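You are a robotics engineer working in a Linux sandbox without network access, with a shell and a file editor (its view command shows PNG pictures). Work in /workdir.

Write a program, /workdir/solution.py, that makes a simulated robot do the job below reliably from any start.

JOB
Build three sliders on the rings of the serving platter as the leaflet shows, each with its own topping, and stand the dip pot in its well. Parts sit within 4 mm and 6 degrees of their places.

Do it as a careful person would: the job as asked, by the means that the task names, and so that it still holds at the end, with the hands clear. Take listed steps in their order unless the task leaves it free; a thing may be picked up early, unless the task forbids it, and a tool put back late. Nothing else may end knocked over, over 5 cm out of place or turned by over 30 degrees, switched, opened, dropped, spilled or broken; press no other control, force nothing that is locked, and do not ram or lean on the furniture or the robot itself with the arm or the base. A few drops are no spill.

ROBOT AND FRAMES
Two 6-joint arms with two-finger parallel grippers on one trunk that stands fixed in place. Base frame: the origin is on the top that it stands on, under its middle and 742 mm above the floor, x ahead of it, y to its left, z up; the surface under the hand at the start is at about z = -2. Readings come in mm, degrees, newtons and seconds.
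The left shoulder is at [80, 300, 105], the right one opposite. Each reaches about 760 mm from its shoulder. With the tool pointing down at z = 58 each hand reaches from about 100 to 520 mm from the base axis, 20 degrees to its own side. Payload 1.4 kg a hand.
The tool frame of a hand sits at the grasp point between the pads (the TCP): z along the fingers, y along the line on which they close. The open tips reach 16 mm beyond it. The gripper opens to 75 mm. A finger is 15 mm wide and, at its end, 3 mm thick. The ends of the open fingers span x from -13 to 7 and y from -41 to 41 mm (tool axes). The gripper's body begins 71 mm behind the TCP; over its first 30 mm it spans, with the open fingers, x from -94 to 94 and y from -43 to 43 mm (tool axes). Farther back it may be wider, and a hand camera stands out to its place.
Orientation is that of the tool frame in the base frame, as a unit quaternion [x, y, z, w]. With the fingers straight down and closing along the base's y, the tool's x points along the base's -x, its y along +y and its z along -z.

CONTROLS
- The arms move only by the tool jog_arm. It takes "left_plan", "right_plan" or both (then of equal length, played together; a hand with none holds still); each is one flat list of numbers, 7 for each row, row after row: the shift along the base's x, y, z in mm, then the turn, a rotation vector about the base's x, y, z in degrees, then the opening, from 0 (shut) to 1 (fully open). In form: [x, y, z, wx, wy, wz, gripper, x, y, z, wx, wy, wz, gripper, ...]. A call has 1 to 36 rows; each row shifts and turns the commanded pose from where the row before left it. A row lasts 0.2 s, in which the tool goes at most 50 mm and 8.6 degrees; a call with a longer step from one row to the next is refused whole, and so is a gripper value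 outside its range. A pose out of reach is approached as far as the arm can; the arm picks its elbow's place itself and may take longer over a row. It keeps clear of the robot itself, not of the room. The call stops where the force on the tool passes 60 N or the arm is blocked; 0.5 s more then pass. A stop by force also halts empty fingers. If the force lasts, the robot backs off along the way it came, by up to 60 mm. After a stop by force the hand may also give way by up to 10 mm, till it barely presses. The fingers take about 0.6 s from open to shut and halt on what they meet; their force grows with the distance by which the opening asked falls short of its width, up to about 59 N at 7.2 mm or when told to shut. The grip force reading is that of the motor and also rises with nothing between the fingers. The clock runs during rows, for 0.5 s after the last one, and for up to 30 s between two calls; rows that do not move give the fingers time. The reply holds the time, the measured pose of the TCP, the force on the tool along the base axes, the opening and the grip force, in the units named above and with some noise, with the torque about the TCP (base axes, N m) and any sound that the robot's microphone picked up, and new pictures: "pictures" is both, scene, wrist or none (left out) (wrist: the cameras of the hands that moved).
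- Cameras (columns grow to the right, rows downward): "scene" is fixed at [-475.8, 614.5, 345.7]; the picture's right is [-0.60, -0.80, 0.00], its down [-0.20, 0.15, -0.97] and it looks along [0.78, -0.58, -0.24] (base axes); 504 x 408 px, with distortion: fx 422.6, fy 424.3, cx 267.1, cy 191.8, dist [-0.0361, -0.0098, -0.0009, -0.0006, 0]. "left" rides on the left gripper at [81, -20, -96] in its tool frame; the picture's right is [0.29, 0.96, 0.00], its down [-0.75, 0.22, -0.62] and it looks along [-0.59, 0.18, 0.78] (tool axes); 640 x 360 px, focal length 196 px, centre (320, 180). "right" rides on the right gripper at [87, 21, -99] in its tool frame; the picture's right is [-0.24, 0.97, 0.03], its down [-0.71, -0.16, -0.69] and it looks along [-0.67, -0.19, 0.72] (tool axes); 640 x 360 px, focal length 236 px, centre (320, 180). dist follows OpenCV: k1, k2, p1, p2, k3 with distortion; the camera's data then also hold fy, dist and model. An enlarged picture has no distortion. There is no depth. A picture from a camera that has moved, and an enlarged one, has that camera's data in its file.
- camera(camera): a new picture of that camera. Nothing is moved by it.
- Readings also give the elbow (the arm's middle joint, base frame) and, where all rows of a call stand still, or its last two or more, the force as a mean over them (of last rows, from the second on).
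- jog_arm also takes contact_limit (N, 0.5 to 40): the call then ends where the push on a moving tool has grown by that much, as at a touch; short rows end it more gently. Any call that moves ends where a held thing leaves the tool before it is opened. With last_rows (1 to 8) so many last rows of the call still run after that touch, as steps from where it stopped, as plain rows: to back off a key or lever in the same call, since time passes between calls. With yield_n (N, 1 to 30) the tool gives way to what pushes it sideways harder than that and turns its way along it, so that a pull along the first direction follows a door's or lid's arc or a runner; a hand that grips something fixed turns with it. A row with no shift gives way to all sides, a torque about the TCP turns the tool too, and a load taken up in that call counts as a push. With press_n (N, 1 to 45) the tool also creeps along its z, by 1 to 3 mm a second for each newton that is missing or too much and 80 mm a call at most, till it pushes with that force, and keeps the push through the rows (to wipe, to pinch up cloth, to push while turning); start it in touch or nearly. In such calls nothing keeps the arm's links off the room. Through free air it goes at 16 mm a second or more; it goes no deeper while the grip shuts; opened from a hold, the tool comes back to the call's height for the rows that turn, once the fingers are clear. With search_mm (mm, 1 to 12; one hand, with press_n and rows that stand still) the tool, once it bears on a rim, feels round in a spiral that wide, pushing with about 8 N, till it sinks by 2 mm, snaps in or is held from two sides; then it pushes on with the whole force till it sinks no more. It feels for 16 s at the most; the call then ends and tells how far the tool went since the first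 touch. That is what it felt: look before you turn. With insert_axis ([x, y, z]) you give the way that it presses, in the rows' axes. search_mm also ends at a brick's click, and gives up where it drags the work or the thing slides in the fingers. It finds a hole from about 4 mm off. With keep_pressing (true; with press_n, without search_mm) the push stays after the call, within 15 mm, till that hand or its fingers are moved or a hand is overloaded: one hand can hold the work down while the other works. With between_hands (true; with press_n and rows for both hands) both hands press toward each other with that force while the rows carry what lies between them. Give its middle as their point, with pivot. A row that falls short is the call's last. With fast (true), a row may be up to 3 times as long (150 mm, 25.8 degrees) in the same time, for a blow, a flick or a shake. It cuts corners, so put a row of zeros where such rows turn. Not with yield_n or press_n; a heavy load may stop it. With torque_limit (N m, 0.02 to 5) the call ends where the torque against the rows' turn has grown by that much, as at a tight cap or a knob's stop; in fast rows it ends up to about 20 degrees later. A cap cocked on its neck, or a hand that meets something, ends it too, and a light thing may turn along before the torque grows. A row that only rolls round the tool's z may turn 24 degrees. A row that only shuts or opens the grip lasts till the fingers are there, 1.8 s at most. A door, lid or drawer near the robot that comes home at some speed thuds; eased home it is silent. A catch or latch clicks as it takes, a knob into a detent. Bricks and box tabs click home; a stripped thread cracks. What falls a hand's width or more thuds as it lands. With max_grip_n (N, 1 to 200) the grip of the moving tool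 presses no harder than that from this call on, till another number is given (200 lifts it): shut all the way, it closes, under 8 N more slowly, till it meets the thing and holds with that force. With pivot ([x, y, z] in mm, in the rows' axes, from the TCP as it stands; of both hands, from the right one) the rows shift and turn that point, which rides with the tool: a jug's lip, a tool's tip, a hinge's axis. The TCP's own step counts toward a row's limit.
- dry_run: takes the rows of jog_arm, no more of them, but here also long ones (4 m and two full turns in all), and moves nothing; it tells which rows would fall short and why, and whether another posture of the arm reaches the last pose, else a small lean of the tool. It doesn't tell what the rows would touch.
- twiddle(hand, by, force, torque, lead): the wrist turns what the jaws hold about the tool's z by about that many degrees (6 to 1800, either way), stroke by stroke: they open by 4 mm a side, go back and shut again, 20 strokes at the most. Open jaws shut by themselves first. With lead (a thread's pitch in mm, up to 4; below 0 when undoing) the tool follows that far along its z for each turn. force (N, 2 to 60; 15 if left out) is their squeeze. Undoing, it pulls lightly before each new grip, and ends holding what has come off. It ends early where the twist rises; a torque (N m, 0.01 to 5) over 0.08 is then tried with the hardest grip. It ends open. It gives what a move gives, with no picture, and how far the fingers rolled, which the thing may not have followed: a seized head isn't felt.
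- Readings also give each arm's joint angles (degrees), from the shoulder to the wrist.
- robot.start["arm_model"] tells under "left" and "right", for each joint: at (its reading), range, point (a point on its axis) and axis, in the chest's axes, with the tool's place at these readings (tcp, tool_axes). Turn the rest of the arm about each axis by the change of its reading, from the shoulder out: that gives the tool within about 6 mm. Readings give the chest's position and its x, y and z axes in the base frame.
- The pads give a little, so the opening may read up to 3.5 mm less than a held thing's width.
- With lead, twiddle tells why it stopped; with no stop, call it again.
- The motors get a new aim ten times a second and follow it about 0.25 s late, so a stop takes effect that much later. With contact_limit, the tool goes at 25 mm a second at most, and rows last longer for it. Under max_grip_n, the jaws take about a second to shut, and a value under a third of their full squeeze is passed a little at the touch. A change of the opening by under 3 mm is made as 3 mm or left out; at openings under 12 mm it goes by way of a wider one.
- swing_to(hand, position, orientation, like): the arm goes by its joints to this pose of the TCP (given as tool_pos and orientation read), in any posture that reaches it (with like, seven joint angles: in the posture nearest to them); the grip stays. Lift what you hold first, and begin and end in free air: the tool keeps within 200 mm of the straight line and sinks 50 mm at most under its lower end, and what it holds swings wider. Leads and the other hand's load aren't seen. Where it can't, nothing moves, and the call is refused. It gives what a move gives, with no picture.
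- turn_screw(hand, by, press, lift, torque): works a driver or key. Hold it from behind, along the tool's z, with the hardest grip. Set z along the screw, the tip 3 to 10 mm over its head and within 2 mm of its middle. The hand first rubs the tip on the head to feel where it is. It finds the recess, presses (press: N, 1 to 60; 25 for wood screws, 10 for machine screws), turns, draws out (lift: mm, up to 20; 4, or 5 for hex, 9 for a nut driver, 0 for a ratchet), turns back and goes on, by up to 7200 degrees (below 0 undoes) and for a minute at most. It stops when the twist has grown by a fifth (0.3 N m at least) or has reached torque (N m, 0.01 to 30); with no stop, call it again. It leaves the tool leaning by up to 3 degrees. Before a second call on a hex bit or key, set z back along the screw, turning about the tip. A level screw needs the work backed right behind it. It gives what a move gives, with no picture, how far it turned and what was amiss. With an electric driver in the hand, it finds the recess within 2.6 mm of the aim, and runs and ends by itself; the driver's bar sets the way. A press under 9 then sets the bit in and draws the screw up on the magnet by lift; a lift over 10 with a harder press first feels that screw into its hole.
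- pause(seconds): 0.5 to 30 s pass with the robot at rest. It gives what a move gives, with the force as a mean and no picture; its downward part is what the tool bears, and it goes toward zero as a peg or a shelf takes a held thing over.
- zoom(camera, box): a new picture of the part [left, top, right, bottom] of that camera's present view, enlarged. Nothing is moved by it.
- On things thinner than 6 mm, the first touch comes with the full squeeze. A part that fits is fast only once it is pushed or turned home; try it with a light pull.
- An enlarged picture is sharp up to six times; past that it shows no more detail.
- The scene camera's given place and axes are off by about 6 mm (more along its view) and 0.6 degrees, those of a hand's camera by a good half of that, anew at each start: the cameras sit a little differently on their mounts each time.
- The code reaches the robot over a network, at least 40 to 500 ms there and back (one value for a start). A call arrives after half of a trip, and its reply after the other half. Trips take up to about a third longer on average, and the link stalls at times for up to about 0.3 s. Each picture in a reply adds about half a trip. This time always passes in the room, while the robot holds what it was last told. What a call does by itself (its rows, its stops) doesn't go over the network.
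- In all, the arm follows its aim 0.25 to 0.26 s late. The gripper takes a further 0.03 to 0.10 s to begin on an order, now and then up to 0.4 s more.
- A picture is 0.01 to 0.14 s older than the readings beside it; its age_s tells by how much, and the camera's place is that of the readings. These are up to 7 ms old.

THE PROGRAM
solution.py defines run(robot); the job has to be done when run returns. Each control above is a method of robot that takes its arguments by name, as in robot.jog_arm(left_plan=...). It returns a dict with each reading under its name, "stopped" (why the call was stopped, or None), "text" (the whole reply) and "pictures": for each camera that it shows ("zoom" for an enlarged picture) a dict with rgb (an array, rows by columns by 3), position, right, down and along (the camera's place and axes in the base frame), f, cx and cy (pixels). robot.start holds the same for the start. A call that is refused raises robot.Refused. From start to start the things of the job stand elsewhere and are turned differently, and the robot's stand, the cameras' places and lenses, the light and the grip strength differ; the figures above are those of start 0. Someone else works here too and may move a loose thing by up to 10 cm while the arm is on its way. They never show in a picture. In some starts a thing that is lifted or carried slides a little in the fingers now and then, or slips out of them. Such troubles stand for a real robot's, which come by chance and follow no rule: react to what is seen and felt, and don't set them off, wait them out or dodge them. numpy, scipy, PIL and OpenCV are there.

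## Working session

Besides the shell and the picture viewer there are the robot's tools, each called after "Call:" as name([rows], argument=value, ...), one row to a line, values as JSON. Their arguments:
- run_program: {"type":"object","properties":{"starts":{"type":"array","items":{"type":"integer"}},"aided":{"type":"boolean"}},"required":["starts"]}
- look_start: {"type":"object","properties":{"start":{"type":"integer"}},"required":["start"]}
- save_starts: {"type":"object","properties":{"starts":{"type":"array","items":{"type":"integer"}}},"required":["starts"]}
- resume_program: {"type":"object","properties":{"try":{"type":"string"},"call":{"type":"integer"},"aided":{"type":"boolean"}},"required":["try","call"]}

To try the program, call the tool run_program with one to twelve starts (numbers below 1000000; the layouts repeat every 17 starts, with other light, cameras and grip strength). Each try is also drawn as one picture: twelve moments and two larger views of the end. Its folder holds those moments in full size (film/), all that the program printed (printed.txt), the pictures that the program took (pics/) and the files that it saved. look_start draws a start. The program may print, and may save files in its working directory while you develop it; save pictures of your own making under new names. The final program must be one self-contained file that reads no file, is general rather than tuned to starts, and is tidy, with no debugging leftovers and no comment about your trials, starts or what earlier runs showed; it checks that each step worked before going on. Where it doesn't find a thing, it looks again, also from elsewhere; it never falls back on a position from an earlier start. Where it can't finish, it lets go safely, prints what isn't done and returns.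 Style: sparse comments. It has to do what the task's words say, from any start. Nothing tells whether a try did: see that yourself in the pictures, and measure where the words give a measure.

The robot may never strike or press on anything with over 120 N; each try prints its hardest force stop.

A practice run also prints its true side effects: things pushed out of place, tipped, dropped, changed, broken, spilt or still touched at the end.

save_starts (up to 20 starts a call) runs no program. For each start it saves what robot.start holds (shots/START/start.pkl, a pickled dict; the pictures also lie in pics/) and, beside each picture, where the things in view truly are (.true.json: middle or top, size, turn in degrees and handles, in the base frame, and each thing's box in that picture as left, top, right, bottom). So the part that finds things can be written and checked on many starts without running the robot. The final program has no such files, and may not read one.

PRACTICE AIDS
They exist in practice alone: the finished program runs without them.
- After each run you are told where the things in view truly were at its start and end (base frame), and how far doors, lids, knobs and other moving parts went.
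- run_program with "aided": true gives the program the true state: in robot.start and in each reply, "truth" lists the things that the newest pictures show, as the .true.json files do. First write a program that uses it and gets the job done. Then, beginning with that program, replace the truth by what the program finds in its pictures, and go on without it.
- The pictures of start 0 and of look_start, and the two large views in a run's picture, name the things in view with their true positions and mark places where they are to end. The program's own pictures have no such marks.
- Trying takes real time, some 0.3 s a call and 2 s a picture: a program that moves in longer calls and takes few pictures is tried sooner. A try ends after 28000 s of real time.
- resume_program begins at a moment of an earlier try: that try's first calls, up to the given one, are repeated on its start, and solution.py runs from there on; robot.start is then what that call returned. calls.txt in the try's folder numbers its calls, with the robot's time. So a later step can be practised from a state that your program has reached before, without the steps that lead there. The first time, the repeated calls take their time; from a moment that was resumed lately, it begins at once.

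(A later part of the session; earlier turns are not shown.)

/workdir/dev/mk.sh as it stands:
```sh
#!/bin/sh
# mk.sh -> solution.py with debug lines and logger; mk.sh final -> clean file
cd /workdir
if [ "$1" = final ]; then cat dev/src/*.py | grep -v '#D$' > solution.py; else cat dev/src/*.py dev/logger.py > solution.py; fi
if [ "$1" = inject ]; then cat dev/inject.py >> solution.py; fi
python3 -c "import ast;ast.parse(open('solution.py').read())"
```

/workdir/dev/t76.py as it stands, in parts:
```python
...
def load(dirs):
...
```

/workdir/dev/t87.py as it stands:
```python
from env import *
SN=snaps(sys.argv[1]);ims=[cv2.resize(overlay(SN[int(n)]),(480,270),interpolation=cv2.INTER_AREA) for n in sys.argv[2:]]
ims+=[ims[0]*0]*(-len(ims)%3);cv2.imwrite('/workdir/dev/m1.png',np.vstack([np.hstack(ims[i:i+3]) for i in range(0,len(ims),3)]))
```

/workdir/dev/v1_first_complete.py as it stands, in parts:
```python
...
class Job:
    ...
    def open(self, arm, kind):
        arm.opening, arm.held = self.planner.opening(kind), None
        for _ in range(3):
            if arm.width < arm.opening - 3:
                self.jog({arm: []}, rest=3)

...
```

```bash
cd /workdir && export OMP_NUM_THREADS=1 OPENBLAS_NUM_THREADS=1 && python3 dev/ev.py runs/053_* && cat runs/053_start522/printed.txt | tail -5; grep -n "PLAN\|!!" runs/053_start522/out.txt
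```

```text
053_start515 | The platter is complete. | plans 14 stock 1 moved 0 found 0 shift 0 !! 0 notseen 0 t 504.0
      bot 0.6 fri 0.5 tom 0.9 ses 0.6 | bot 1.6 fri 1.0 oni 1.4 ses 1.1 | bot 1.7 fri 2.5 pin 1.7 ses 2.1 | dip 1.0
053_start516 | The platter is complete. | plans 14 stock 1 moved 0 found 1 shift 0 !! 3 notseen 0 t 627.1
      bot 2.3 fri 2.4 tom 2.2 ses 1.2 | bot 2.5 fri 2.2 oni 1.6 ses 1.6 | bot 1.4 fri 0.0 pin 2.2 ses 1.0 | dip 0.7
053_start517 | The platter is complete. | plans 13 stock 1 moved 0 found 0 shift 0 !! 1 notseen 0 t 544.9
      bot 1.8 fri 0.4 tom 1.3 ses 0.4 | bot 1.6 fri 2.1 oni 0.7 ses 2.1 | bot 0.4 fri 1.8 pin 2.3 ses 1.8 | dip 1.4
053_start518 | The platter is complete. | plans 15 stock 1 moved 0 found 0 shift 0 !! 0 notseen 0 t 735.1
      bot 0.8 fri 0.8 tom 0.8 ses 1.0 | bot 2.1 fri 1.1 oni 1.4 ses 0.9 | bot 2.0 fri 0.2 pin 1.0 ses 0.8 | dip 0.7
053_start519 | The platter is complete. | plans 15 stock 1 moved 0 found 1 shift 0 !! 0 notseen 0 t 601.0
      bot 2.9 fri 0.7 tom 1.5 ses 0.7 | bot 1.7 fri 0.8 oni 2.7 ses 1.7 | bot 1.0 fri 1.9 pin 1.9 ses 1.0 | dip 0.6
053_start520 | The platter is complete. | plans 13 stock 1 moved 0 found 0 shift 0 !! 0 notseen 0 t 485.8
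      bot 0.8 fri 2.0 tom 2.0 ses 0.8 | bot 0.3 fri 1.9 oni 1.1 ses 0.9 | bot 0.7 fri 1.5 pin 1.5 ses 0.7 | dip 1.1
053_start521 | The platter is complete. | plans 13 stock 1 moved 0 found 0 shift 0 !! 1 notseen 0 t 458.4
      bot 1.1 fri 1.7 tom 2.8 ses 2.0 | bot 0.6 fri 1.6 oni 1.8 ses 0.9 | bot 1.6 fri 0.6 pin 1.5 ses 1.6 | dip 1.9
053_start522 | The platter is complete. | plans 15 stock 1 moved 0 found 1 shift 0 !! 3 notseen 2 t 536.3
      bot 1.7 fri 2.6 tom 0.9 ses 0.9 | bot 0.9 fri 1.8 oni 2.3 ses 1.6 | bot 1.6 fri 2.4 pin 1.1 ses 0.1 | dip 0.5
053_start523 | The platter is complete. | plans 19 stock 1 moved 0 found 1 shift 2 !! 2 notseen 0 t 695.9
      bot 1.2 fri 1.7 tom 1.1 ses 2.1 | bot 2.3 fri 0.3 oni 0.3 ses 1.1 | bot 1.0 fri 1.0 pin 1.9 ses 2.4 | dip 0.4
053_start524 | The platter is complete. | plans 17 stock 1 moved 0 found 1 shift 0 !! 2 notseen 0 t 562.3
      bot 1.0 fri 1.2 tom 0.2 ses 1.2 | bot 1.0 fri 1.6 oni 2.7 ses 1.2 | bot 1.0 fri 1.3 pin 0.2 ses 1.0 | dip 1.3
053_start525 | The platter is complete. | plans 19 stock 1 moved 0 found 0 shift 0 !! 1 notseen 0 t 645.0
      bot 2.2 fri 1.5 tom 1.2 ses 1.2 | bot 1.8 fri 1.8 oni 1.8 ses 0.8 | bot 0.5 fri 0.5 pin 1.1 ses 0.5 | dip 1.3
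053_start530 | The platter is complete. | plans 16 stock 1 moved 1 found 0 shift 0 !! 0 notseen 0 t 554.7
      bot 0.8 fri 2.2 tom 1.5 ses 1.6 | bot 2.5 fri 1.9 oni 0.9 ses 0.7 | bot 0.1 fri 0.1 pin 1.5 ses 1.5 | dip 0.4
The platter is complete.
9:PLAN dip pot [49. 45. -6.] right [ 375.4 -313.2   -1.7] tilt 10 turn 40 cost 1.3 None
39:PLAN bottom bun [-98. -32.   0.] left [186.1 364.1  -3.1] tilt 0 turn 40 cost 0.8 None
64:PLAN bottom bun [ 98. -32.   0.] left [222.9 305.8  -3.9] tilt 0 turn 20 cost 0.6 None
89:PLAN bottom bun [  0. -32.   0.] left [193.3 216.3  -3.9] tilt 0 turn 70 cost 2.6 None
116:PLAN patty [ 97.9 -31.3  16. ] left [309.8 309.5  -4. ] tilt 0 turn 0 cost 0.3 None
145:PLAN patty [ -0.4 -31.7  16. ] left [319.7 231.2  -4. ] tilt 0 turn -30 cost 0.5 None
173:PLAN patty [-98.1 -31.8  16. ] left [299.6 388.1  -4. ] tilt 0 turn 40 cost 0.8 None
200:PLAN pineapple [ 98.2 -31.1  30. ] right [ 263.  -235.7   -4. ] tilt 0 turn 30 cost 0.9 None
228:PLAN tomato [-97.9 -31.5  30. ] right [ 267.3 -330.7   -4. ] tilt 10 turn -40 cost 1.3 None
253:   !! lift first 7.42807618924094 13.001916903855182
258:PLAN tomato [-97.9 -31.5  30. ] left [315.7  91.9  40.2] tilt 0 turn 0 cost 0.0 None
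286:PLAN onion [  0.3 -31.2  30. ] right [ 262.9 -394.8   -3.6] tilt 0 turn -20 cost 0.4 None
316:PLAN top bun [ 98.  -31.5  41. ] right [ 367.1 -380.8   -3.3] tilt 0 turn 10 cost 0.4 None
331:   !! stopped in row 25 (right hand): the held thing left the tool; the commanded pose is now the measured one []
333:   !! lift first 25.400171792622338 55.20326408119033
338:PLAN top bun [ 98.  -31.5  41. ] right [268.8   3.4  16.4] tilt 10 turn 0 cost 0.9 None
371:PLAN top bun [  0.3 -31.1  40. ] left [400.2 278.2  -2.8] tilt 10 turn 0 cost 0.5 None
400:PLAN top bun [-97.6 -32.2  40. ] right [ 370.5 -222.2   -2.3] tilt 20 turn 60 cost 3.8 None
```

```bash
cd /workdir && awk '/PLAN tomato/{f=1} /PLAN (onion|pineapple|top)/{f=0} f' runs/053_start522/out.txt | cut -c1-170; ls runs/053_start522
```

```text
PLAN tomato [-97.9 -31.5  30. ] right [ 267.3 -330.7   -4. ] tilt 10 turn -40 cost 1.3 None
      travel [ 264.9 -327.9   80.7] [0.3 1.4 0.8] 63.6
      travel [ 264.9 -327.9   51. ] [-3.1  0.   1.7] 63.6
   look 115 ['top', 'oni', 'tom'] absent [] [0.  0.2 0.1] 0.996
   inspect 116 tomato True [-0.2  0.2  0.1] [0.1 0.2 0.1]
   inspect 117 tomato True [ 0.1  0.  -0.1] [-0.  -0.3  0.1]
      settle [-1.1 -0.5  3.9]
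   inspect 118 tomato True [ 0.1  0.  -0. ] [ 0.1 -0.3  0.2]
      settle [ 0.5 -0.4  5.4]
      settle [-0.8  0.3  0.4]
   width tomato -4.5
   held [-0.8  0.5 18.7] raw [-0.3  0.2 -0.5] along -0.4 [ 0.  -0.1 -0. ] 46.9
   held [-1.2  0.5 18.8] raw [-0.   0.1  0.2] along 0.1 [ 0.  -0.1 -0. ] 46.9
      travel [ 268.  -328.    73.2] [1.  0.3 1.2] 46.9
      travel [316.4  90.6  76.2] [-0.3  0.2  1.8] 37.7
   look 121 ['pla'] absent [] [ 0.1 -0.4  0.2] 0.9966
   held part not seen 37.7
   held [-1.2  0.5 18.8] raw [0. 0. 0.] along 0.0 [0. 0. 0.] 37.7
   look 123 ['pla'] absent [] [-0.6 -0.2 -0.2] 0.9972
   held part not seen 38.2
   held [-1.2  0.5 18.8] raw [0. 0. 0.] along 0.0 [0. 0. 0.] 38.2
      settle [-3.1 -2.3  7.3]
      settle [-0.4 -0.1  7.3]
      settle [1.7 2.4 3.6]
      settle [-0.3 -0.2  2. ]
   !! lift first 7.42807618924094 13.001916903855182
   look 125 ['top', 'pla'] absent [] [-0.8  0.2 -0.3] 0.9967
   inspect 126 tomato True [-3.3 -2.5 -0. ] [-0.8  0.2 -0.3]
   drift [-0.2 -1.4  0. ] 3.8
   placed tomato (array([3.2, 2.6, 0. ]), array([-0. , -0.1]))
PLAN tomato [-97.9 -31.5  30. ] left [315.7  91.9  40.2] tilt 0 turn 0 cost 0.0 None
      travel [ 207.4 -403.3  145. ] [-0.  -2.5  3.8] 63.4
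      travel [314.2  93.2  94.7] [-0.3 -0.9  0.7] 63.4
   look 128 ['top', 'pla'] absent [] [0.2 0.3 0.2] 0.9966
   inspect 129 tomato True [-0.1  0.1 -0. ] [0.2 0.3 0.2]
   inspect 130 tomato True [ 0.2 -0.2  0.1] [-0.3  0.4 -0.2]
      settle [-2.2  2.3  5.3]
      settle [-0.3 -0.3  4.3]
   inspect 131 tomato True [ 0.1 -0.1  0.1] [-0.3  0.2 -0.1]
      settle [ 0.3 -1.   6. ]
      settle [-0.3 -0.1  2.8]
      settle [ 0.6 -0.8  0.3]
   width tomato -4.6
   held [-1.7 -0.5 17.7] raw [-1.8 -0.3  0.8] along -1.1 [1.7 5.8 0. ] 46.8
   held [-2.8 -0.5 17.7] raw [-2.8  0.8  3.9] along 0.0 [0.  0.1 0. ] 46.8
      travel [316.2  96.7  76.1] [1.1 0.3 1.2] 46.8
   look 134 ['top', 'pla'] absent [] [-0.1 -0.6  0. ] 0.9969
   held [-3.8 -0.5 17.7] raw [-0.3  0.1  0.5] along 0.0 [0.  0.1 0. ] 46.8
   look 136 ['top', 'pla'] absent [] [-0.   0.2  0.1] 0.9968
   held [-3.9 -0.5 17.7] raw [ 0.1 -0.1 -0.2] along -0.1 [0.  0.1 0. ] 46.8
      settle [-1.9  2.1 10.2]
      settle [-0.9  0.5  5.2]
      settle [0.4 0.2 3. ]
      settle [ 0.1 -0.7  2.6]
   look 138 ['top', 'pla'] absent [] [ 0.3  0.1 -0.1] 0.9968
   inspect 139 tomato True [-0.8  0.9  0. ] [ 0.3  0.1 -0.1]
   drift [-0.4 -1.5  0. ] 1.2
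   placed tomato (array([ 0.9, -0.4,  0. ]), array([ 0.1, -0.1]))
calls.txt
film
film.png
log.pkl
out.txt
pics
printed.txt
snap.pkl
solution.py
```

```bash
cd /workdir && export OMP_NUM_THREADS=1 OPENBLAS_NUM_THREADS=1 && cat dev/pm.py | head -30; python3 - <<'E'
import pickle,numpy as np
np.set_printoptions(precision=1,suppress=True,linewidth=220)
L=pickle.load(open('runs/053_start522/log.pkl','rb'));S=pickle.load(open('runs/053_start522/snap.pkl','rb'))
a=[s['call'] for s in S if s['n']==118][0];b=[s['call'] for s in S if s['n']==139][0]
print(a,b,L[a+1][2].keys())
for i in range(a,b):
    n,kw,r=L[i]
    t=[x for x in r.get('truth',[]) if x['name'].startswith('tomato')]
    s=''
    if t and r['pictures']: s=str({k:v for k,v in t[0].items() if k in('centre','tilt','size','state','broken')})
    if 'right_grip_width' in r: print(i,n,len(kw.get('right_plan',kw.get('left_plan',[])))//7,kw.get('max_grip_n'),r['time'],'R',r['right_grip_width'],r['right_gripper_force'],r['right_ft_force'],'L',r['left_grip_width'],r['left_gripper_force'],r.get('stopped'),s)
    else: print(i,n,s)
E
```

```text
# pm.py RUN from to cols [pattern]
import sys,glob,os,cv2,numpy as np
d,a,b,cols=sys.argv[1],int(sys.argv[2]),int(sys.argv[3]),int(sys.argv[4]);pat=sys.argv[5] if len(sys.argv)>5 else ''
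F=sorted(glob.glob(d+'/pics/*.png'),key=lambda f:int(os.path.basename(f).split('_')[0]))
F=[f for f in F if a<=int(os.path.basename(f).split('_')[0])<=b and (('zoom' not in f) if pat=='w' else pat in f)]
w=1600//cols;h=w*9//16;ims=[]
for f in F:
    im=cv2.resize(cv2.imread(f),(w,h),interpolation=cv2.INTER_AREA);cv2.putText(im,os.path.basename(f)[:-4],(3,14),0,.5,(0,255,255),1,cv2.LINE_AA);ims.append(im)
while len(ims)%cols:ims.append(0*ims[0])
cv2.imwrite('/workdir/dev/m1.png',np.vstack([np.hstack(ims[i:i+cols]) for i in range(0,len(ims),cols)]));print(len(F))
267 318 dict_keys(['stopped', 'text', 'time', 'left_tool_pos', 'left_orientation', 'left_ft_force', 'left_wrist_torque', 'left_grip_width', 'left_gripper_force', 'left_joint angles', 'left_elbow', 'right_tool_pos', 'right_orientation', 'right_ft_force', 'right_wrist_torque', 'right_grip_width', 'right_gripper_force', 'right_joint angles', 'right_elbow', "right joints allow a turn about the tool's z of", 'chest position', 'chest axes', 'truth', 'pictures'])
267 zoom {'centre': [266.0, -328.0, -1.0], 'size': [52.0, 50.0, 10.0], 'tilt': 0}
268 jog_arm 1 None 300.6 R 63.6 0.0 [-0.8, 0.1, 1.0] L 67.3 0.0 None 
269 jog_arm 4 1.5 302.9 R 46.9 1.5 [2.2, 0.7, -0.7] L 67.3 0.0 None 
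270 jog_arm 4 1.5 304.3 R 46.9 1.9 [1.4, -1.1, 0.4] L 67.3 0.1 None 
271 zoom {'centre': [267.0, -328.0, -1.0], 'size': [52.0, 50.0, 10.0], 'tilt': 0}
272 jog_arm 3 None 305.7 R 46.9 1.7 [0.5, 0.6, -1.5] L 67.3 0.0 None 
273 zoom {'centre': [269.0, -328.0, 18.0], 'size': [52.0, 50.0, 10.0], 'tilt': 0}
274 jog_arm 3 None 307.2 R 46.9 2.0 [-0.4, 0.3, -2.0] L 67.3 0.1 None 
275 jog_arm 28 None 314.0 R 37.7 6.8 [-3.5, -5.5, -1.8] L 67.3 0.0 None 
276 camera {'centre': [314.0, 94.0, 61.0], 'size': [52.0, 50.0, 10.0], 'tilt': 1}
277 zoom {'centre': [315.0, 94.0, 61.0], 'size': [52.0, 50.0, 10.0], 'tilt': 1}
278 jog_arm 2 None 315.5 R 38.2 5.9 [2.0, 2.4, 0.5] L 67.3 0.2 None 
279 camera {'centre': [312.0, 93.0, 48.0], 'size': [52.0, 50.0, 10.0], 'tilt': 1}
280 zoom {'centre': [312.0, 93.0, 48.0], 'size': [52.0, 50.0, 10.0], 'tilt': 1}
281 jog_arm 1 None 316.8 R 38.2 6.4 [-3.6, -4.7, -0.4] L 67.3 0.1 None 
282 jog_arm 1 None 317.6 R 38.2 5.8 [-1.4, -1.4, 0.6] L 67.3 0.1 None 
283 jog_arm 1 None 318.9 R 38.4 6.4 [2.8, 4.8, 2.5] L 67.3 0.1 None 
284 jog_arm 2 None 319.9 R 38.4 5.8 [3.8, 5.5, 1.0] L 67.3 0.0 None 
285 jog_arm 3 None 321.4 R 63.4 0.1 [2.6, 3.1, 0.4] L 67.3 0.1 None 
286 jog_arm 5 None 323.0 R 63.4 0.1 [-0.9, 1.3, -2.0] L 67.3 0.0 None 
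287 camera {'centre': [313.0, 94.0, 43.0], 'size': [52.0, 50.0, 10.0], 'tilt': 0}
288 zoom {'centre': [313.0, 94.0, 43.0], 'size': [52.0, 50.0, 10.0], 'tilt': 0}
289 zoom {'centre': [313.0, 94.0, 43.0], 'size': [52.0, 50.0, 10.0], 'tilt': 0}
290 jog_arm 25 None 329.3 R 63.4 0.1 [2.1, -0.5, 1.6] L 67.3 0.0 None 
291 jog_arm 15 None 332.9 R 63.4 0.2 [2.4, -1.2, 1.8] L 63.4 0.1 None 
292 camera {'centre': [313.0, 94.0, 43.0], 'size': [52.0, 50.0, 10.0], 'tilt': 0}
293 zoom {'centre': [313.0, 94.0, 43.0], 'size': [52.0, 50.0, 10.0], 'tilt': 0}
294 jog_arm 3 None 334.7 R 63.4 0.1 [2.5, 0.6, 0.5] L 63.4 0.1 None 
295 zoom {'centre': [313.0, 94.0, 43.0], 'size': [52.0, 50.0, 10.0], 'tilt': 0}
296 jog_arm 1 None 335.7 R 63.4 0.0 [2.0, -0.4, 0.7] L 63.4 0.1 None 
297 jog_arm 2 None 336.7 R 63.4 0.0 [1.9, 0.3, 1.4] L 63.4 0.0 None 
298 zoom {'centre': [313.0, 94.0, 43.0], 'size': [52.0, 50.0, 10.0], 'tilt': 0}
299 jog_arm 1 None 337.8 R 63.4 0.1 [2.1, -0.9, 1.3] L 63.4 0.1 None 
300 jog_arm 1 None 338.6 R 63.4 0.1 [2.1, -1.1, 0.9] L 63.4 0.1 None 
301 jog_arm 4 1.5 340.8 R 63.4 0.0 [2.4, -0.4, 0.3] L 46.9 2.2 None 
302 jog_arm 4 1.5 342.2 R 63.4 0.1 [1.8, 0.0, 1.0] L 46.8 1.6 None 
303 zoom {'centre': [313.0, 92.0, 43.0], 'size': [52.0, 50.0, 10.0], 'tilt': 0}
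304 jog_arm 3 None 343.7 R 63.4 0.1 [1.2, -0.3, 1.0] L 46.8 1.8 None 
305 zoom {'centre': [314.0, 91.0, 59.0], 'size': [52.0, 50.0, 10.0], 'tilt': 0}
306 jog_arm 2 None 345.0 R 63.4 0.0 [1.5, -1.0, 1.4] L 46.8 2.1 None 
307 camera {'centre': [315.0, 96.0, 62.0], 'size': [52.0, 50.0, 10.0], 'tilt': 0}
308 zoom {'centre': [315.0, 96.0, 62.0], 'size': [52.0, 50.0, 10.0], 'tilt': 0}
309 jog_arm 2 None 346.6 R 63.4 0.1 [2.3, -1.6, 1.0] L 46.8 1.8 None 
310 camera {'centre': [312.0, 98.0, 53.0], 'size': [52.0, 50.0, 10.0], 'tilt': 0}
311 zoom {'centre': [312.0, 98.0, 53.0], 'size': [52.0, 50.0, 10.0], 'tilt': 0}
312 jog_arm 1 None 347.9 R 63.4 0.1 [1.6, -0.2, 0.8] L 46.8 1.6 None 
313 jog_arm 1 None 348.7 R 63.4 0.0 [0.9, -0.2, 1.5] L 46.8 1.6 None 
314 jog_arm 1 None 349.5 R 63.4 0.0 [1.8, -0.6, 1.1] L 46.8 2.0 None 
315 jog_arm 3 None 351.0 R 63.4 0.1 [2.4, -1.1, 0.8] L 63.8 0.1 None 
316 jog_arm 5 None 352.6 R 63.4 0.1 [3.1, -0.5, 0.5] L 63.8 0.1 None 
317 camera {'centre': [315.0, 97.0, 43.0], 'size': [52.0, 50.0, 10.0], 'tilt': 0}
```

```bash
cd /workdir && export OMP_NUM_THREADS=1 OPENBLAS_NUM_THREADS=1 && python3 dev/t87.py 053_start522 120 122 124 126 2>&1 | tail -3; ls -la dev/m1.png
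```

```text
    L=pickle.load(open(d+'/log.pkl','rb'));SN=pickle.load(open(f or d+'/snap.pkl','rb'))
                  ~~~~^^^^^^^^^^^^^^^^^^^
FileNotFoundError: [Errno 2] No such file or directory: '053_start522/log.pkl'
-rw-r--r-- 1 agent agent 1143724 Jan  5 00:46 dev/m1.png
```

```bash
cd /workdir && export OMP_NUM_THREADS=1 OPENBLAS_NUM_THREADS=1 && python3 dev/t87.py runs/053_start522 120 122 124 126 2>&1 | tail -3; python3 - <<'E'
import pickle
L=pickle.load(open('runs/053_start522/log.pkl','rb'))
print(L[275][2]['text']); print(L[275][1]['right_plan'][:21]); print([x for x in L[277][2]['truth'] if 'tomato' in x['name']]);print([x for x in L[273][2]['truth'] if 'tomato' in x['name']])
E
```

```text
time: 314.0
left_tool_pos: [207.0, 400.0, 149.5]
left_orientation: [-0.309, 0.95, 0.013, -0.027]
left_ft_force: [2.8, 1.5, 0.5]
left_wrist_torque: [0.02, -0.05, 0.02]
left_grip_width: 67.3
left_gripper_force: 0.0
left_joint angles: [-32.9, -8.3, 0.0, 107.2, 83.8, 92.2, 3.2]
left_elbow: [45.0, 290.1, 366.1]
right_tool_pos: [311.7, 95.1, 81.8]
right_orientation: [-0.483, 0.87, 0.045, 0.082]
right_ft_force: [-3.5, -5.5, -1.8]
right_wrist_torque: [0.07, 0.03, -0.06]
right_grip_width: 37.7
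right_gripper_force: 6.8
right_joint angles: [57.6, 49.1, 0.0, 43.6, 76.6, 90.0, -0.5]
right_elbow: [178.0, -115.0, 278.1]
right joints allow a turn about the tool's z of: [120.0, -120.0]
chest position: [0.0, -0.1, 104.9]
chest axes: [[1.0, 0.0, 0.0], [0.0, 1.0, 0.0], [0.0, 0.0, 1.0]]
[0.9668457971804969, 0.6873554639244048, 0.023295280829088938, 0.0007715449010083935, -0.0027519312573208174, 0.3559827724500989, 0.0, 2.874019271661439, 2.0943725362565146, 0.06957081377674967, 0.002405768386096172, -0.008189536659879804, 1.0631342592927921, 0.0, 4.7004446227997505, 3.5951946095450467, 0.11490552081566818, 0.004304865072120225, -0.013424683604388478, 1.7559086740442091, 0.0]
[{'name': 'tomato slice', 'centre': [315.0, 94.0, 61.0], 'size': [52.0, 50.0, 10.0], 'yaw': 158.0, 'tilt': 1, 'foot_top_z': [56.0, 67.0]}]
[{'name': 'tomato slice', 'centre': [269.0, -328.0, 18.0], 'size': [52.0, 50.0, 10.0], 'yaw': 49.0, 'tilt': 0, 'foot_top_z': [13.0, 23.0]}]
```

View /workdir/dev/m1.png

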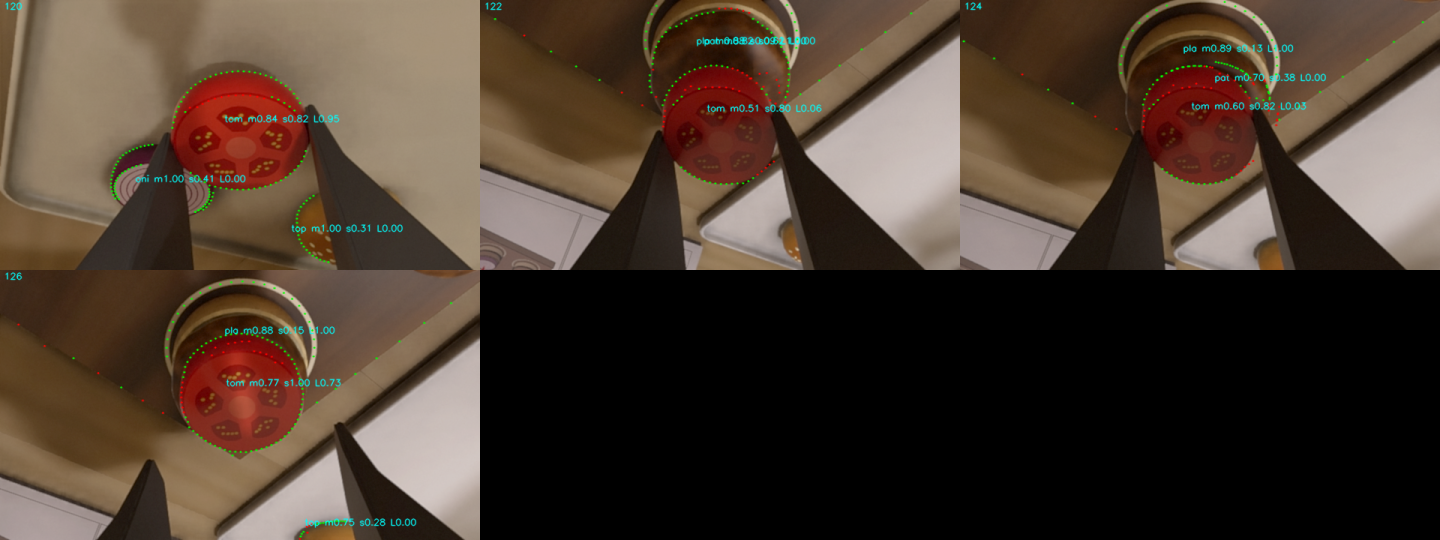

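```bash
cd /workdir && export OMP_NUM_THREADS=1 OPENBLAS_NUM_THREADS=1 && cat > dev/t94.py <<'E'
import pickle,glob,os,numpy as np
tot=0;holds=0
for d in sorted(glob.glob('runs/0[2-5]*')):
    if not os.path.exists(d+'/log.pkl'):continue
    try:L=pickle.load(open(d+'/log.pkl','rb'))
    except Exception as e:continue
    tot+=1
    st={'left':None,'right':None}
    for i,(n,kw,r) in enumerate(L):
        if 'left_grip_width' not in r:continue
        for a in st:
            w,f=r[a+'_grip_width'],r[a+'_gripper_force']
            pl=kw.get(a+'_plan')
            if pl and pl[-1]>0: st[a]=None;continue
            if pl and kw.get('max_grip_n') and w>20:
                holds+= st[a] is None
                st[a]=[w,f,kw['max_grip_n']];continue
            if st[a]:
                if st[a][0]-w>2 and w>15:
                    nx=[x[2][a+'_grip_width'] for x in L[i+1:i+6] if a+'_grip_width' in x[2]][:1]
                    if nx and nx[0]>15 and not r['stopped']: print(d[5:],i,a,'from',st[a],'to',w,f,'rows',pl and len(pl)//7,'next',nx)
                st[a][:2]=w,f
                if w<15: st[a]=None
print(tot,holds)
E
python3 dev/t94.py
```

```text
020_start2 323 right from [48.4, 1.1, 1.5] to 46.2 3.7 rows 3 next [46.5]
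020_start2 337 right from [46.2, 1.5, 1.5] to 43.1 10.8 rows 1 next [42.5]
020_start5 126 left from [48.3, 1.4, 1.5] to 44.9 2.7 rows 3 next [44.9]
024_start2 205 right from [49.3, 1.1, 1.5] to 45.3 2.8 rows 1 next [68.5]
025_start12 148 left from [44.8, 0.1, 3.0] to 20.8 0.1 rows 3 next [67.2]
025_start12 411 right from [48.4, 0.0, 1.5] to 45.6 2.0 rows 1 next [45.6]
025_start13 410 left from [51.0, 5.0, 1.5] to 47.5 3.9 rows 1 next [70.6]
025_start16 187 left from [58.9, 2.2, 1.5] to 55.1 1.5 rows 3 next [55.1]
027_start204 92 left from [50.5, 1.1, 1.5] to 46.9 3.1 rows 22 next [46.9]
028_start213 499 left from [49.1, 0.9, 1.5] to 45.4 2.0 rows 3 next [45.4]
028_start213 532 right from [47.3, 1.6, 1.5] to 44.3 2.5 rows 28 next [44.3]
028_start214 470 right from [52.8, 1.0, 1.5] to 48.8 0.8 rows 5 next [37.8]
029_start210 125 left from [50.6, 1.7, 1.5] to 46.4 4.2 rows 27 next [46.4]
029_start210 305 left from [43.7, 2.5, 1.5] to 41.6 3.4 rows 3 next [41.6]
029_start213 95 left from [46.8, 1.6, 1.5] to 41.1 3.0 rows 18 next [41.1]
030_start230 377 left from [45.5, 1.3, 1.5] to 40.9 3.1 rows 25 next [40.9]
031_start224 435 right from [54.9, 1.5, 1.5] to 51.8 2.4 rows 24 next [51.8]
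031_start226 96 left from [52.2, 1.9, 1.5] to 48.5 2.9 rows 3 next [48.0]
034_start320 323 right from [54.2, 1.8, 1.5] to 48.6 4.2 rows 35 next [48.6]
036_start367 440 right from [55.2, 1.2, 1.5] to 51.2 3.6 rows 3 next [51.2]
039_start357 47 left from [51.5, 2.3, 1.5] to 46.0 2.6 rows None next [46.0]
039_start357 134 right from [53.0, 1.7, 1.5] to 47.6 1.8 rows None next [47.6]
039_start363 48 left from [54.5, 2.7, 1.5] to 50.1 0.9 rows None next [49.2]
039_start363 136 left from [54.5, 2.8, 1.5] to 47.6 1.5 rows None next [47.6]
039_start363 151 left from [47.6, 0.9, 1.5] to 42.3 3.4 rows 1 next [42.3]
040_start363 48 left from [56.1, 2.4, 1.5] to 45.3 2.9 rows 5 next [45.3]
040_start363 100 left from [51.3, 7.6, 1.5] to 46.2 2.4 rows 5 next [46.0]
040_start363 115 left from [46.0, 1.1, 1.5] to 41.2 4.7 rows 1 next [40.7]
040_start363 154 right from [50.1, 1.8, 1.5] to 39.1 2.0 rows 5 next [39.3]
042_start360 348 right from [50.4, 1.6, 1.5] to 45.6 3.6 rows 20 next [45.6]
042_start364 208 right from [51.3, 1.3, 1.5] to 47.6 2.2 rows None next [47.6]
042_start366 287 right from [53.2, 1.3, 1.5] to 45.3 15.5 rows None next [43.0]
042_start366 288 right from [45.3, 15.5, 1.5] to 43.0 2.9 rows None next [43.0]
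042_start366 351 right from [54.1, 0.6, 1.5] to 48.6 1.3 rows None next [43.6]
042_start366 352 right from [48.6, 1.3, 1.5] to 43.6 2.8 rows None next [43.6]
044_start362 191 right from [53.2, 3.8, 1.5] to 41.8 4.4 rows None next [41.8]
044_start362 266 left from [49.7, 4.5, 1.5] to 43.8 2.1 rows None next [43.8]
044_start362 602 left from [54.3, 2.2, 1.5] to 46.4 8.4 rows None next [45.1]
044_start362 667 right from [46.4, 1.5, 1.5] to 43.6 3.7 rows None next [54.8]
044_start362 668 left from [53.7, 4.1, 1.5] to 43.8 2.8 rows None next [43.8]
044_start368 202 right from [53.6, 2.7, 1.5] to 48.0 3.1 rows None next [47.9]
044_start368 244 right from [57.1, 1.5, 1.5] to 51.0 0.9 rows 3 next [47.5]
044_start368 246 right from [51.0, 0.9, 1.5] to 47.5 2.8 rows 3 next [47.5]
044_start368 339 left from [51.5, 3.8, 1.5] to 46.4 3.4 rows None next [46.5]
044_start368 807 left from [48.8, 0.2, 1.5] to 45.8 4.5 rows None next [45.8]
044_start368 866 right from [46.9, 0.9, 1.5] to 44.7 3.9 rows None next [44.7]
044_start373 252 right from [57.4, 3.0, 1.5] to 52.4 20.5 rows None next [52.4]
044_start373 355 left from [56.6, 1.1, 1.5] to 51.7 4.9 rows None next [51.7]
044_start373 659 left from [57.0, 1.8, 1.5] to 50.9 15.6 rows None next [48.6]
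044_start373 718 right from [56.2, 2.6, 1.5] to 51.7 4.7 rows None next [51.7]
044_start374 198 right from [51.7, 3.4, 1.5] to 49.1 2.5 rows None next [49.1]
044_start374 259 left from [51.7, 3.7, 1.5] to 46.3 3.9 rows None next [46.3]
044_start374 659 right from [49.1, 2.6, 1.5] to 46.3 6.2 rows 3 next [46.1]
044_start374 740 right from [51.5, 3.0, 1.5] to 47.5 2.7 rows None next [47.5]
045_start459 122 left from [43.9, 15.0, 1.5] to 41.7 3.4 rows 2 next [41.7]
045_start467 378 right from [52.4, 0.8, 1.5] to 47.9 2.7 rows 20 next [47.9]
047_start489 57 left from [41.0, 7.0, 9.0] to 36.2 9.9 rows None next [35.5]
048_start480 122 right from [54.7, 3.9, 1.5] to 50.0 2.0 rows None next [50.0]
048_start480 178 right from [54.4, 2.3, 1.5] to 49.1 2.2 rows None next [49.1]
048_start480 480 left from [53.6, 4.4, 1.5] to 47.9 2.6 rows None next [47.9]
048_start482 257 right from [56.1, 3.2, 1.5] to 48.0 6.5 rows None next [43.4]
048_start482 258 right from [48.0, 6.5, 1.5] to 43.4 14.7 rows None next [44.0]
048_start485 198 left from [51.1, 1.7, 1.5] to 48.6 5.3 rows None next [57.0]
048_start485 199 right from [56.7, 5.5, 1.5] to 51.8 3.1 rows None next [51.4]
048_start485 258 left from [57.4, 2.2, 1.5] to 52.1 2.5 rows None next [52.1]
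048_start485 621 right from [53.5, 2.0, 1.5] to 49.0 5.8 rows None next [48.3]
048_start485 680 left from [57.0, 1.0, 1.5] to 53.2 1.3 rows None next [53.2]
048_start489 51 right from [48.6, 5.2, 9.0] to 46.1 4.7 rows None next [45.4]
049_start370 765 right from [54.4, 1.9, 1.5] to 49.6 4.6 rows None next [49.6]
049_start480 191 left from [49.6, 2.5, 1.5] to 46.6 16.2 rows None next [55.8]
049_start480 192 right from [53.9, 5.7, 1.5] to 49.0 2.6 rows None next [49.0]
049_start480 255 left from [53.7, 3.7, 1.5] to 49.5 2.0 rows None next [49.5]
049_start480 601 left from [54.6, 2.4, 1.5] to 49.1 1.4 rows None next [49.1]
049_start480 659 left from [50.0, 2.1, 1.5] to 44.5 8.2 rows None next [55.9]
049_start480 660 right from [55.1, 5.5, 1.5] to 48.5 0.8 rows None next [48.5]
049_start480 672 right from [37.6, 0.2, 1.5] to 22.6 3.7 rows None next [68.9]
049_start482 197 left from [50.8, 12.8, 1.5] to 47.7 5.5 rows None next [47.7]
049_start482 263 right from [54.6, 3.4, 1.5] to 52.1 2.8 rows None next [52.1]
049_start482 632 left from [50.8, 2.7, 1.5] to 47.7 18.8 rows None next [56.4]
049_start482 633 right from [50.8, 0.7, 1.5] to 47.4 5.5 rows None next [47.4]
049_start489 206 right from [52.8, 11.4, 1.5] to 48.6 5.2 rows None next [48.6]
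049_start489 264 left from [54.7, 4.1, 1.5] to 49.6 3.2 rows None next [49.6]
049_start489 311 left from [53.8, 1.4, 1.5] to 50.2 2.4 rows 1 next [69.4]
049_start489 677 right from [50.6, 3.0, 1.5] to 46.4 16.6 rows None next [56.6]
050_start480 557 left from [58.1, 1.3, 1.5] to 48.1 0.8 rows 3 next [25.0]
051_start489 81 left from [52.8, 2.0, 1.5] to 49.0 3.4 rows 2 next [49.0]
051_start489 409 left from [53.4, 1.3, 1.5] to 48.3 4.4 rows 1 next [69.4]
051_start500 97 right from [48.8, 1.6, 1.5] to 45.1 3.1 rows 3 next [45.1]
051_start500 334 right from [49.2, 1.4, 1.5] to 45.5 3.1 rows 27 next [45.5]
051_start506 439 right from [49.4, 0.6, 1.5] to 44.3 3.1 rows 1 next [44.3]
052_start503 350 right from [49.9, 0.1, 1.5] to 41.2 1.3 rows None next [74.4]
053_start516 138 left from [50.4, 1.8, 1.5] to 47.2 2.6 rows 3 next [47.2]
053_start516 394 right from [50.8, 1.9, 1.5] to 47.2 2.8 rows 24 next [47.2]
053_start517 138 left from [47.9, 1.8, 1.5] to 43.9 1.5 rows 19 next [43.9]
053_start518 430 right from [54.0, 1.4, 1.5] to 49.7 2.8 rows 31 next [49.7]
053_start522 275 right from [46.9, 2.0, 1.5] to 37.7 6.8 rows 28 next [38.2]
053_start523 409 right from [54.5, 2.2, 1.5] to 52.1 3.1 rows None next [52.1]
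053_start523 523 right from [52.3, 18.1, 1.5] to 49.7 5.4 rows 1 next [49.7]
161 2357
```

```bash
cd /workdir && cat runs/05[123]_*/out.txt | grep "^   width" | python3 -c "
import sys,numpy as np,collections
D=collections.defaultdict(list)
for l in sys.stdin:
    w=l.split();D[' '.join(w[1:-1])].append(float(w[-1]))
for k,v in D.items():print(k,len(v),np.percentile(v,[0,2,10,50,90,98,100]).round(1))
"; python3 - <<'E'
import pickle,glob,numpy as np
# force vs pinch while holding, and force when open
O=[]
for d in sorted(glob.glob('/workdir/runs/05[123]*')):
    L=pickle.load(open(d+'/log.pkl','rb'))
    for n,kw,r in L:
        for a in('left','right'):
            pl=kw.get(a+'_plan')
            if pl and pl[-1]>0.5 and a+'_grip_width' in r and abs(r[a+'_grip_width']-75*pl[-1])<1.5:O.append((r[a+'_grip_width']-75*pl[-1],r[a+'_gripper_force']))
print(len(O),np.percentile(O,[0,1,50,99,99.9,100],axis=0))
E
grep -h "!! stopped" runs/05[123]_*/out.txt | cut -c1-110 | sed 's/row [0-9]*/row N/' | sort | uniq -c
```

```text
dip pot 35 [-2.1 -2.  -1.8 -1.3 -0.9 -0.6 -0.5]
bottom bun 113 [-13.3 -12.   -9.4  -6.4  -3.3  -2.4  -0.6]
patty 105 [-0.9 -0.7 -0.6  0.2  0.6  0.8  0.8]
pineapple 39 [-0.9 -0.7 -0.5  0.   0.4  0.5  0.5]
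tomato 36 [-10.9 -10.8  -9.6  -5.2  -2.7  -1.9  -1.5]
onion 39 [-1.1 -0.9 -0.9 -0.4  0.1  0.2  0.3]
top bun 129 [-13.4 -12.6 -10.4  -6.6  -3.4  -2.4  -1.3]
overturned top bun 1 [-3.3 -3.3 -3.3 -3.3 -3.3 -3.3 -3.3]
4285 [[-1.49811469  0.        ]
 [-1.33620228  0.        ]
 [ 0.          0.1       ]
 [ 0.69714498  0.2       ]
 [ 1.13780612  0.8432    ]
 [ 1.18249213  3.5       ]]
      6    !! stopped in row N (left hand): the held thing left the tool; the commanded pose is now the measured one 
      1    !! stopped in row N (left hand): the held thing left the tool; the commanded pose is now the measured one [
      2    !! stopped in row N (right hand): the held thing left the tool; the commanded pose is now the measured one
      3    !! stopped in row N (right hand): the held thing left the tool; the commanded pose is now the measured one 
```

```bash
cd /workdir && python3 - <<'E'
import pickle,glob,numpy as np,re
for d in sorted(glob.glob('/workdir/runs/05[23]*')):
    L=pickle.load(open(d+'/log.pkl','rb'))
    W=[l.split() for l in open(d+'/out.txt') if l.startswith('   width')]
    G=[]
    for i,(n,kw,r) in enumerate(L):
        if kw.get('max_grip_n') and L[i-1][1].get('max_grip_n') and not L[i+1][1].get('max_grip_n'):
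            a='left' if 'left_plan' in kw else 'right'
            fs=[x[2][a+'_gripper_force'] for x in L[i-1:i+4] if a+'_gripper_force' in x[2]]
            G.append(np.mean(fs))
    if len(G)==len(W):print(d[-3:],' '.join(f"{w[1][:3]}{w[-1]}/{g:.1f}" for w,g in zip(W,G) if w[1] in('bottom','top','tomato')))
E
```

```text
494 bot-9.8/3.6 bot-8.8/1.6 bot-7.2/2.4 tom-6.3/2.9 top-12.4/3.3 top-8.8/1.2 top-8.0/1.6 top-9.4/3.7 top-10.2/1.5
503 bot-6.4/1.7 bot-5.2/1.5 bot-8.7/2.6 tom-3.0/0.9 top-3.9/0.8 top-10.4/3.1 top-8.3/2.6 top-11.4/4.8
504 bot-4.6/2.1 bot-7.4/6.0 bot-3.9/1.3 tom-7.6/1.6 top-4.2/1.8 top-3.8/1.5 top-4.4/1.5
505 bot-9.2/3.4 bot-7.6/2.7 bot-4.2/1.3 tom-5.8/2.0 top-8.9/3.1 top-6.0/2.1 top-7.6/2.9
507 bot-4.4/2.1 bot-3.2/1.0 bot-7.4/3.3 tom-6.8/1.4 top-4.0/1.2 top-3.4/1.2 top-6.7/2.5 top-3.5/1.1
508 bot-6.4/1.2 bot-7.2/1.2 bot-7.2/1.8 tom-4.2/3.1 top-6.7/1.2 top-8.7/1.4 top-7.1/1.4 top-8.7/1.9
509 bot-8.0/3.3 bot-0.6/0.7 bot-7.9/1.7 bot-8.6/2.3 bot-10.0/4.2 tom-2.6/1.1 top-6.6/1.1 top-7.5/1.3 top-9.7/1.2
510 bot-7.8/2.6 bot-8.5/3.4 bot-7.8/2.8 tom-6.8/1.6 top-7.1/2.3 top-7.5/2.1 top-7.1/2.1
511 bot-5.2/2.1 bot-4.2/2.1 bot-4.1/1.0 tom-9.1/2.8 top-3.4/1.3 top-3.4/1.2 top-3.7/1.6 top-6.5/2.7 top-6.2/2.0
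512 bot-3.1/3.6 bot-2.8/1.1 bot-2.5/1.9 bot-3.9/3.1 bot-2.4/1.7 tom-3.6/2.3 top-3.4/3.3 top-1.3/1.2 top-2.4/1.7
513 
514 bot-8.5/1.7 bot-7.7/1.0 bot-9.6/1.3 tom-10.9/3.1 top-8.8/1.3 top-12.5/3.1 top-12.7/6.1 top-10.7/1.8
515 bot-11.3/1.9 bot-9.0/1.9 bot-12.6/2.2 bot-10.1/2.1 tom-4.3/0.8 top-10.5/4.3 top-11.3/4.9 top-10.4/0.8
516 bot-6.7/1.4 bot-8.8/2.4 bot-7.2/1.8 tom-5.6/1.3 top-8.4/3.2 top-6.8/1.6 top-6.4/0.9
517 bot-13.3/2.3 bot-12.0/1.4 bot-8.0/2.5 tom-8.5/1.7 top-13.1/2.1 top-11.4/3.4 top-9.2/0.8
518 bot-9.0/2.7 bot-7.6/1.9 bot-4.3/1.1 tom-4.7/3.5 top-5.1/1.2 top-4.7/0.8 top-4.8/1.3 top-6.5/1.8
519 bot-3.1/1.5 bot-2.7/1.6 bot-3.4/1.6 bot-4.8/3.1 tom-5.3/2.3 top-2.3/1.1 top-3.4/1.5 top-4.7/2.5
520 bot-2.2/2.0 bot-4.2/3.1 bot-3.7/1.9 tom-5.2/1.7 top-3.7/1.0 top-5.7/4.4 top-3.4/1.2
521 bot-6.9/2.6 bot-4.7/1.5 bot-4.4/1.0 tom-8.9/4.5 top-7.2/2.5 top-8.4/2.9 top-6.8/1.8
522 bot-8.9/3.0 bot-7.5/2.0 bot-6.8/2.2 tom-4.5/1.7 tom-4.6/1.9 top-6.5/1.3 top-8.2/3.6 top-7.5/2.6 top-4.8/1.3
523 bot-5.9/5.4 bot-3.3/2.4 bot-4.5/3.7 tom-5.5/2.5 top-3.3/1.6 top-5.4/2.8 top-4.7/3.1 top-4.8/3.9 top-3.4/1.4 top-3.4/1.1 top-3.4/1.5 top-4.1/2.5
524 bot-4.5/1.4 bot-4.8/1.4 bot-8.9/3.4 bot-6.1/1.6 tom-2.8/2.1 tom-1.5/1.0 top-8.2/2.9 top-8.9/2.9 top-8.8/3.3 top-4.0/0.6
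525 bot-3.6/1.4 bot-3.4/1.8 bot-4.1/1.2 tom-4.6/1.4 top-4.8/2.9 top-3.9/1.6 top-3.4/1.1 top-2.7/0.9 top-3.9/1.5
530 bot-3.3/1.4 bot-4.8/2.1 bot-4.3/2.1 tom-4.7/3.4 top-4.7/2.6 top-7.0/3.0 top-6.8/3.8 top-4.5/1.5
```

```bash
cd /workdir && cp -r dev/src dev/src_bak14 && python3 - <<'E'
import sys; sys.path.insert(0,'/workdir/dev'); from ed import sub
sub('c',"        self.width = reply[self.name + '_grip_width']","        self.width, self.squeeze = reply[self.name + '_grip_width'], reply[self.name + '_gripper_force']")
sub('f',"        return depth > 0 and -5 < pinch < 20","        return depth > 0 and -5 < pinch < 20 and (arm.width > arm.opening + 1.5 or arm.squeeze > 0.5)")
sub('f',"""                                   home=(part.p, R))
""","""                                   home=(part.p, R))
        # Fingers that are told to shut close further whenever the part slides, and may crush it.
        arm.opening = max(arm.width - 4, 0)
""")
E
sh dev/mk.sh; grep -n "" runs/053_start522/calls.txt | sed -n 1,5p
```

```text
1:1 2.2 s jog_arm
2:2 2.3 s zoom
3:3 2.5 s zoom
4:4 4.8 s jog_arm
5:5 4.9 s zoom
```

Call:
run_program(starts=[522,516], aided=true)

```text
start 522: the program ran to its end; ended at 511 s after 448 calls; force stops 0; side effects: none; picture: runs/054_start522/film.png
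truly, at the start (base frame, mm): serving platter middle [219.0, 63.0, -1.0], turned -179.0 degrees; bottom bun middle [182.0, 366.0, 2.0], turned 171.0 degrees; fried patty middle [295.0, 389.0, 1.0], turned -83.0 degrees; tomato slice middle [266.0, -328.0, -1.0], turned 49.0 degrees; sesame top bun middle [369.0, -219.0, 8.0], turned -72.0 degrees; bottom bun middle [218.0, 307.0, 2.0], turned 128.0 degrees; fried patty middle [306.0, 311.0, 1.0], turned -33.0 degrees; onion slice middle [262.0, -392.0, -1.0], turned -40.0 degrees; sesame top bun middle [366.0, -377.0, 8.0], turned 14.0 degrees; bottom bun middle [190.0, 217.0, 2.0], turned -114.0 degrees; fried patty middle [316.0, 232.0, 1.0], turned 17.0 degrees; pineapple slice middle [261.0, -233.0, -1.0], turned 10.0 degrees; sesame top bun middle [395.0, 280.0, 8.0], turned -72.0 degrees; dip pot middle [375.0, -311.0, 12.0], turned -174.0 degrees; cream tray middle [347.0, -312.0, -4.0], turned -90.0 degrees; white tray middle [292.0, 309.0, -4.0], turned -83.0 degrees
truly, at the end (base frame, mm): serving platter middle [219.0, 63.0, -1.0], turned -179.0 degrees; bottom bun middle [315.0, 95.0, 16.0], turned 64.0 degrees; fried patty middle [317.0, 96.0, 31.0], turned 175.0 degrees; tomato slice middle [316.0, 98.0, 43.0], turned 155.0 degrees; sesame top bun middle [315.0, 97.0, 62.0], turned -90.0 degrees; bottom bun middle [121.0, 90.0, 16.0], turned 43.0 degrees; fried patty middle [119.0, 92.0, 31.0], turned -87.0 degrees; onion slice middle [218.0, 93.0, 43.0], turned 72.0 degrees; sesame top bun middle [120.0, 93.0, 63.0], turned 116.0 degrees; bottom bun middle [218.0, 94.0, 16.0], turned 156.0 degrees; fried patty middle [218.0, 93.0, 31.0], turned 10.0 degrees; pineapple slice middle [120.0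, 92.0, 43.0], turned 64.0 degrees; sesame top bun middle [217.0, 94.0, 62.0], turned -120.0 degrees; dip pot middle [171.0, 17.0, 20.0], turned -142.0 degrees; white tray middle [292.0, 309.0, -4.0], turned -83.0 degrees; cream tray middle [347.0, -312.0, -4.0], turned -90.0 degrees
The platter is complete.

start 516: the program ran to its end; ended at 598 s after 414 calls; force stops 0; side effects: none; picture: runs/054_start516/film.png
truly, at the start (base frame, mm): serving platter middle [242.0, 42.0, 5.0], turned -8.0 degrees; bottom bun middle [249.0, 431.0, 8.0], turned 130.0 degrees; fried patty middle [361.0, 443.0, 7.0], turned -88.0 degrees; tomato slice middle [284.0, 350.0, 5.0], turned -59.0 degrees; sesame top bun middle [448.0, 296.0, 14.0], turned 179.0 degrees; bottom bun middle [307.0, -324.0, 8.0], turned 99.0 degrees; fried patty middle [365.0, 361.0, 7.0], turned -38.0 degrees; onion slice middle [307.0, -398.0, 5.0], turned -47.0 degrees; sesame top bun middle [410.0, -330.0, 14.0], turned -55.0 degrees; bottom bun middle [255.0, 278.0, 8.0], turned -147.0 degrees; fried patty middle [368.0, 278.0, 7.0], turned 12.0 degrees; pineapple slice middle [328.0, -235.0, 6.0], turned 3.0 degrees; sesame top bun middle [402.0, -419.0, 14.0], turned 159.0 degrees; dip pot middle [422.0, -256.0, 18.0], turned 32.0 degrees; cream tray middle [405.0, -328.0, 2.0], turned -97.0 degrees; white tray middle [350.0, 360.0, 2.0], turned -88.0 degrees
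truly, at the end (base frame, mm): serving platter middle [242.0, 42.0, 5.0], turned -8.0 degrees; bottom bun middle [237.0, 11.0, 22.0], turned 40.0 degrees; fried patty middle [236.0, 11.0, 37.0], turned 159.0 degrees; tomato slice middle [140.0, 25.0, 49.0], turned -123.0 degrees; sesame top bun middle [141.0, 24.0, 68.0], turned 96.0 degrees; bottom bun middle [141.0, 24.0, 22.0], turned 169.0 degrees; fried patty middle [140.0, 24.0, 37.0], turned -90.0 degrees; onion slice middle [236.0, 11.0, 49.0], turned 33.0 degrees; sesame top bun middle [236.0, 10.0, 68.0], turned 10.0 degrees; bottom bun middle [333.0, -2.0, 22.0], turned 178.0 degrees; fried patty middle [332.0, -3.0, 37.0], turned -31.0 degrees; pineapple slice middle [332.0, -4.0, 49.0], turned 16.0 degrees; sesame top bun middle [333.0, -2.0, 69.0], turned -87.0 degrees; dip pot middle [297.0, 80.0, 26.0], turned 83.0 degrees; white tray middle [350.0, 360.0, 2.0], turned -88.0 degrees; cream tray middle [405.0, -328.0, 2.0], turned -97.0 degrees
The platter is complete.
```

```bash
cd /workdir && cat > dev/t95.py <<'E'
import pickle,sys,numpy as np
for d in sys.argv[1:]:
    L=pickle.load(open(d+'/log.pkl','rb'));print(d)
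    for i,(n,kw,r) in enumerate(L):
        if kw.get('max_grip_n') and L[i-1][1].get('max_grip_n') and not L[i+1][1].get('max_grip_n'):
            a='left' if 'left_plan' in kw else 'right';o=None;seq=[]
            for n2,kw2,r2 in L[i:]:
                pl=kw2.get(a+'_plan')
                if pl and pl[-1]>0:
                    if o is None:o=pl[-1]
                    elif pl[-1]!=o:break
                if a+'_grip_width' in r2:seq.append((r2[a+'_grip_width'],r2[a+'_gripper_force'],r2['stopped']))
            out=[];last=None
            for w,f,s in seq:
                if last is None or abs(w-last)>0.4 or s: out.append([w,[f],'STOP' if s else ''])
                else: out[-1][1].append(f)
                last=w
            print('  ',i,kw['max_grip_n'],' '.join(f'{w}/{np.mean(f):.1f}x{len(f)}{s}' for w,f,s in out))
E
python3 dev/t95.py runs/054_*; python3 dev/ev.py runs/054_*; grep -h "!!\|slid" runs/054_*/out.txt
```

```text
runs/054_start516
   35 9.0 50.0/8.6x13
   68 1.5 49.2/1.9x7
   95 1.5 48.8/2.3x13
   131 1.5 51.6/1.1x7
   160 3.0 55.2/6.3x8
   189 3.0 55.2/6.7x8
   218 3.0 55.2/6.6x7
   246 1.5 45.6/1.2x7
   274 3.0 48.4/6.3x7
   302 3.0 54.0/4.1x8
   332 1.5 50.8/1.7x9
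   365 1.5 50.4/1.6x9
   395 1.5 49.2/2.0x8
runs/054_start522
   36 9.0 50.7/12.0x11
   67 1.5 50.3/2.0x7
   99 1.5 50.8/2.3x7
   126 1.5 53.2/1.5x7
   153 3.0 55.3/6.6x9
   184 3.0 55.4/6.9x7
   212 3.0 55.4/5.7x7
   241 3.0 54.6/5.0x7
   269 1.5 46.9/1.8x9
   303 3.0 49.0/6.1x13
   339 3.0 49.0/6.0x6
   367 1.5 49.1/2.7x8
   398 1.5 49.1/3.1x8
   428 1.5 53.6/1.1x9
054_start516 | The platter is complete. | plans 13 stock 1 moved 0 found 0 shift 0 !! 0 notseen 0 t 597.7
      bot 0.2 fri 1.2 tom 1.5 ses 0.2 | bot 0.7 fri 1.6 oni 1.6 ses 1.7 | bot 1.4 fri 2.0 pin 2.2 ses 1.4 | dip 0.8
054_start522 | The platter is complete. | plans 15 stock 1 moved 0 found 1 shift 0 !! 0 notseen 1 t 510.6
      bot 1.7 fri 1.3 tom 1.5 ses 0.9 | bot 0.9 fri 1.8 oni 1.8 ses 1.6 | bot 3.1 fri 2.4 pin 1.6 ses 1.1 | dip 0.5
   slid
```

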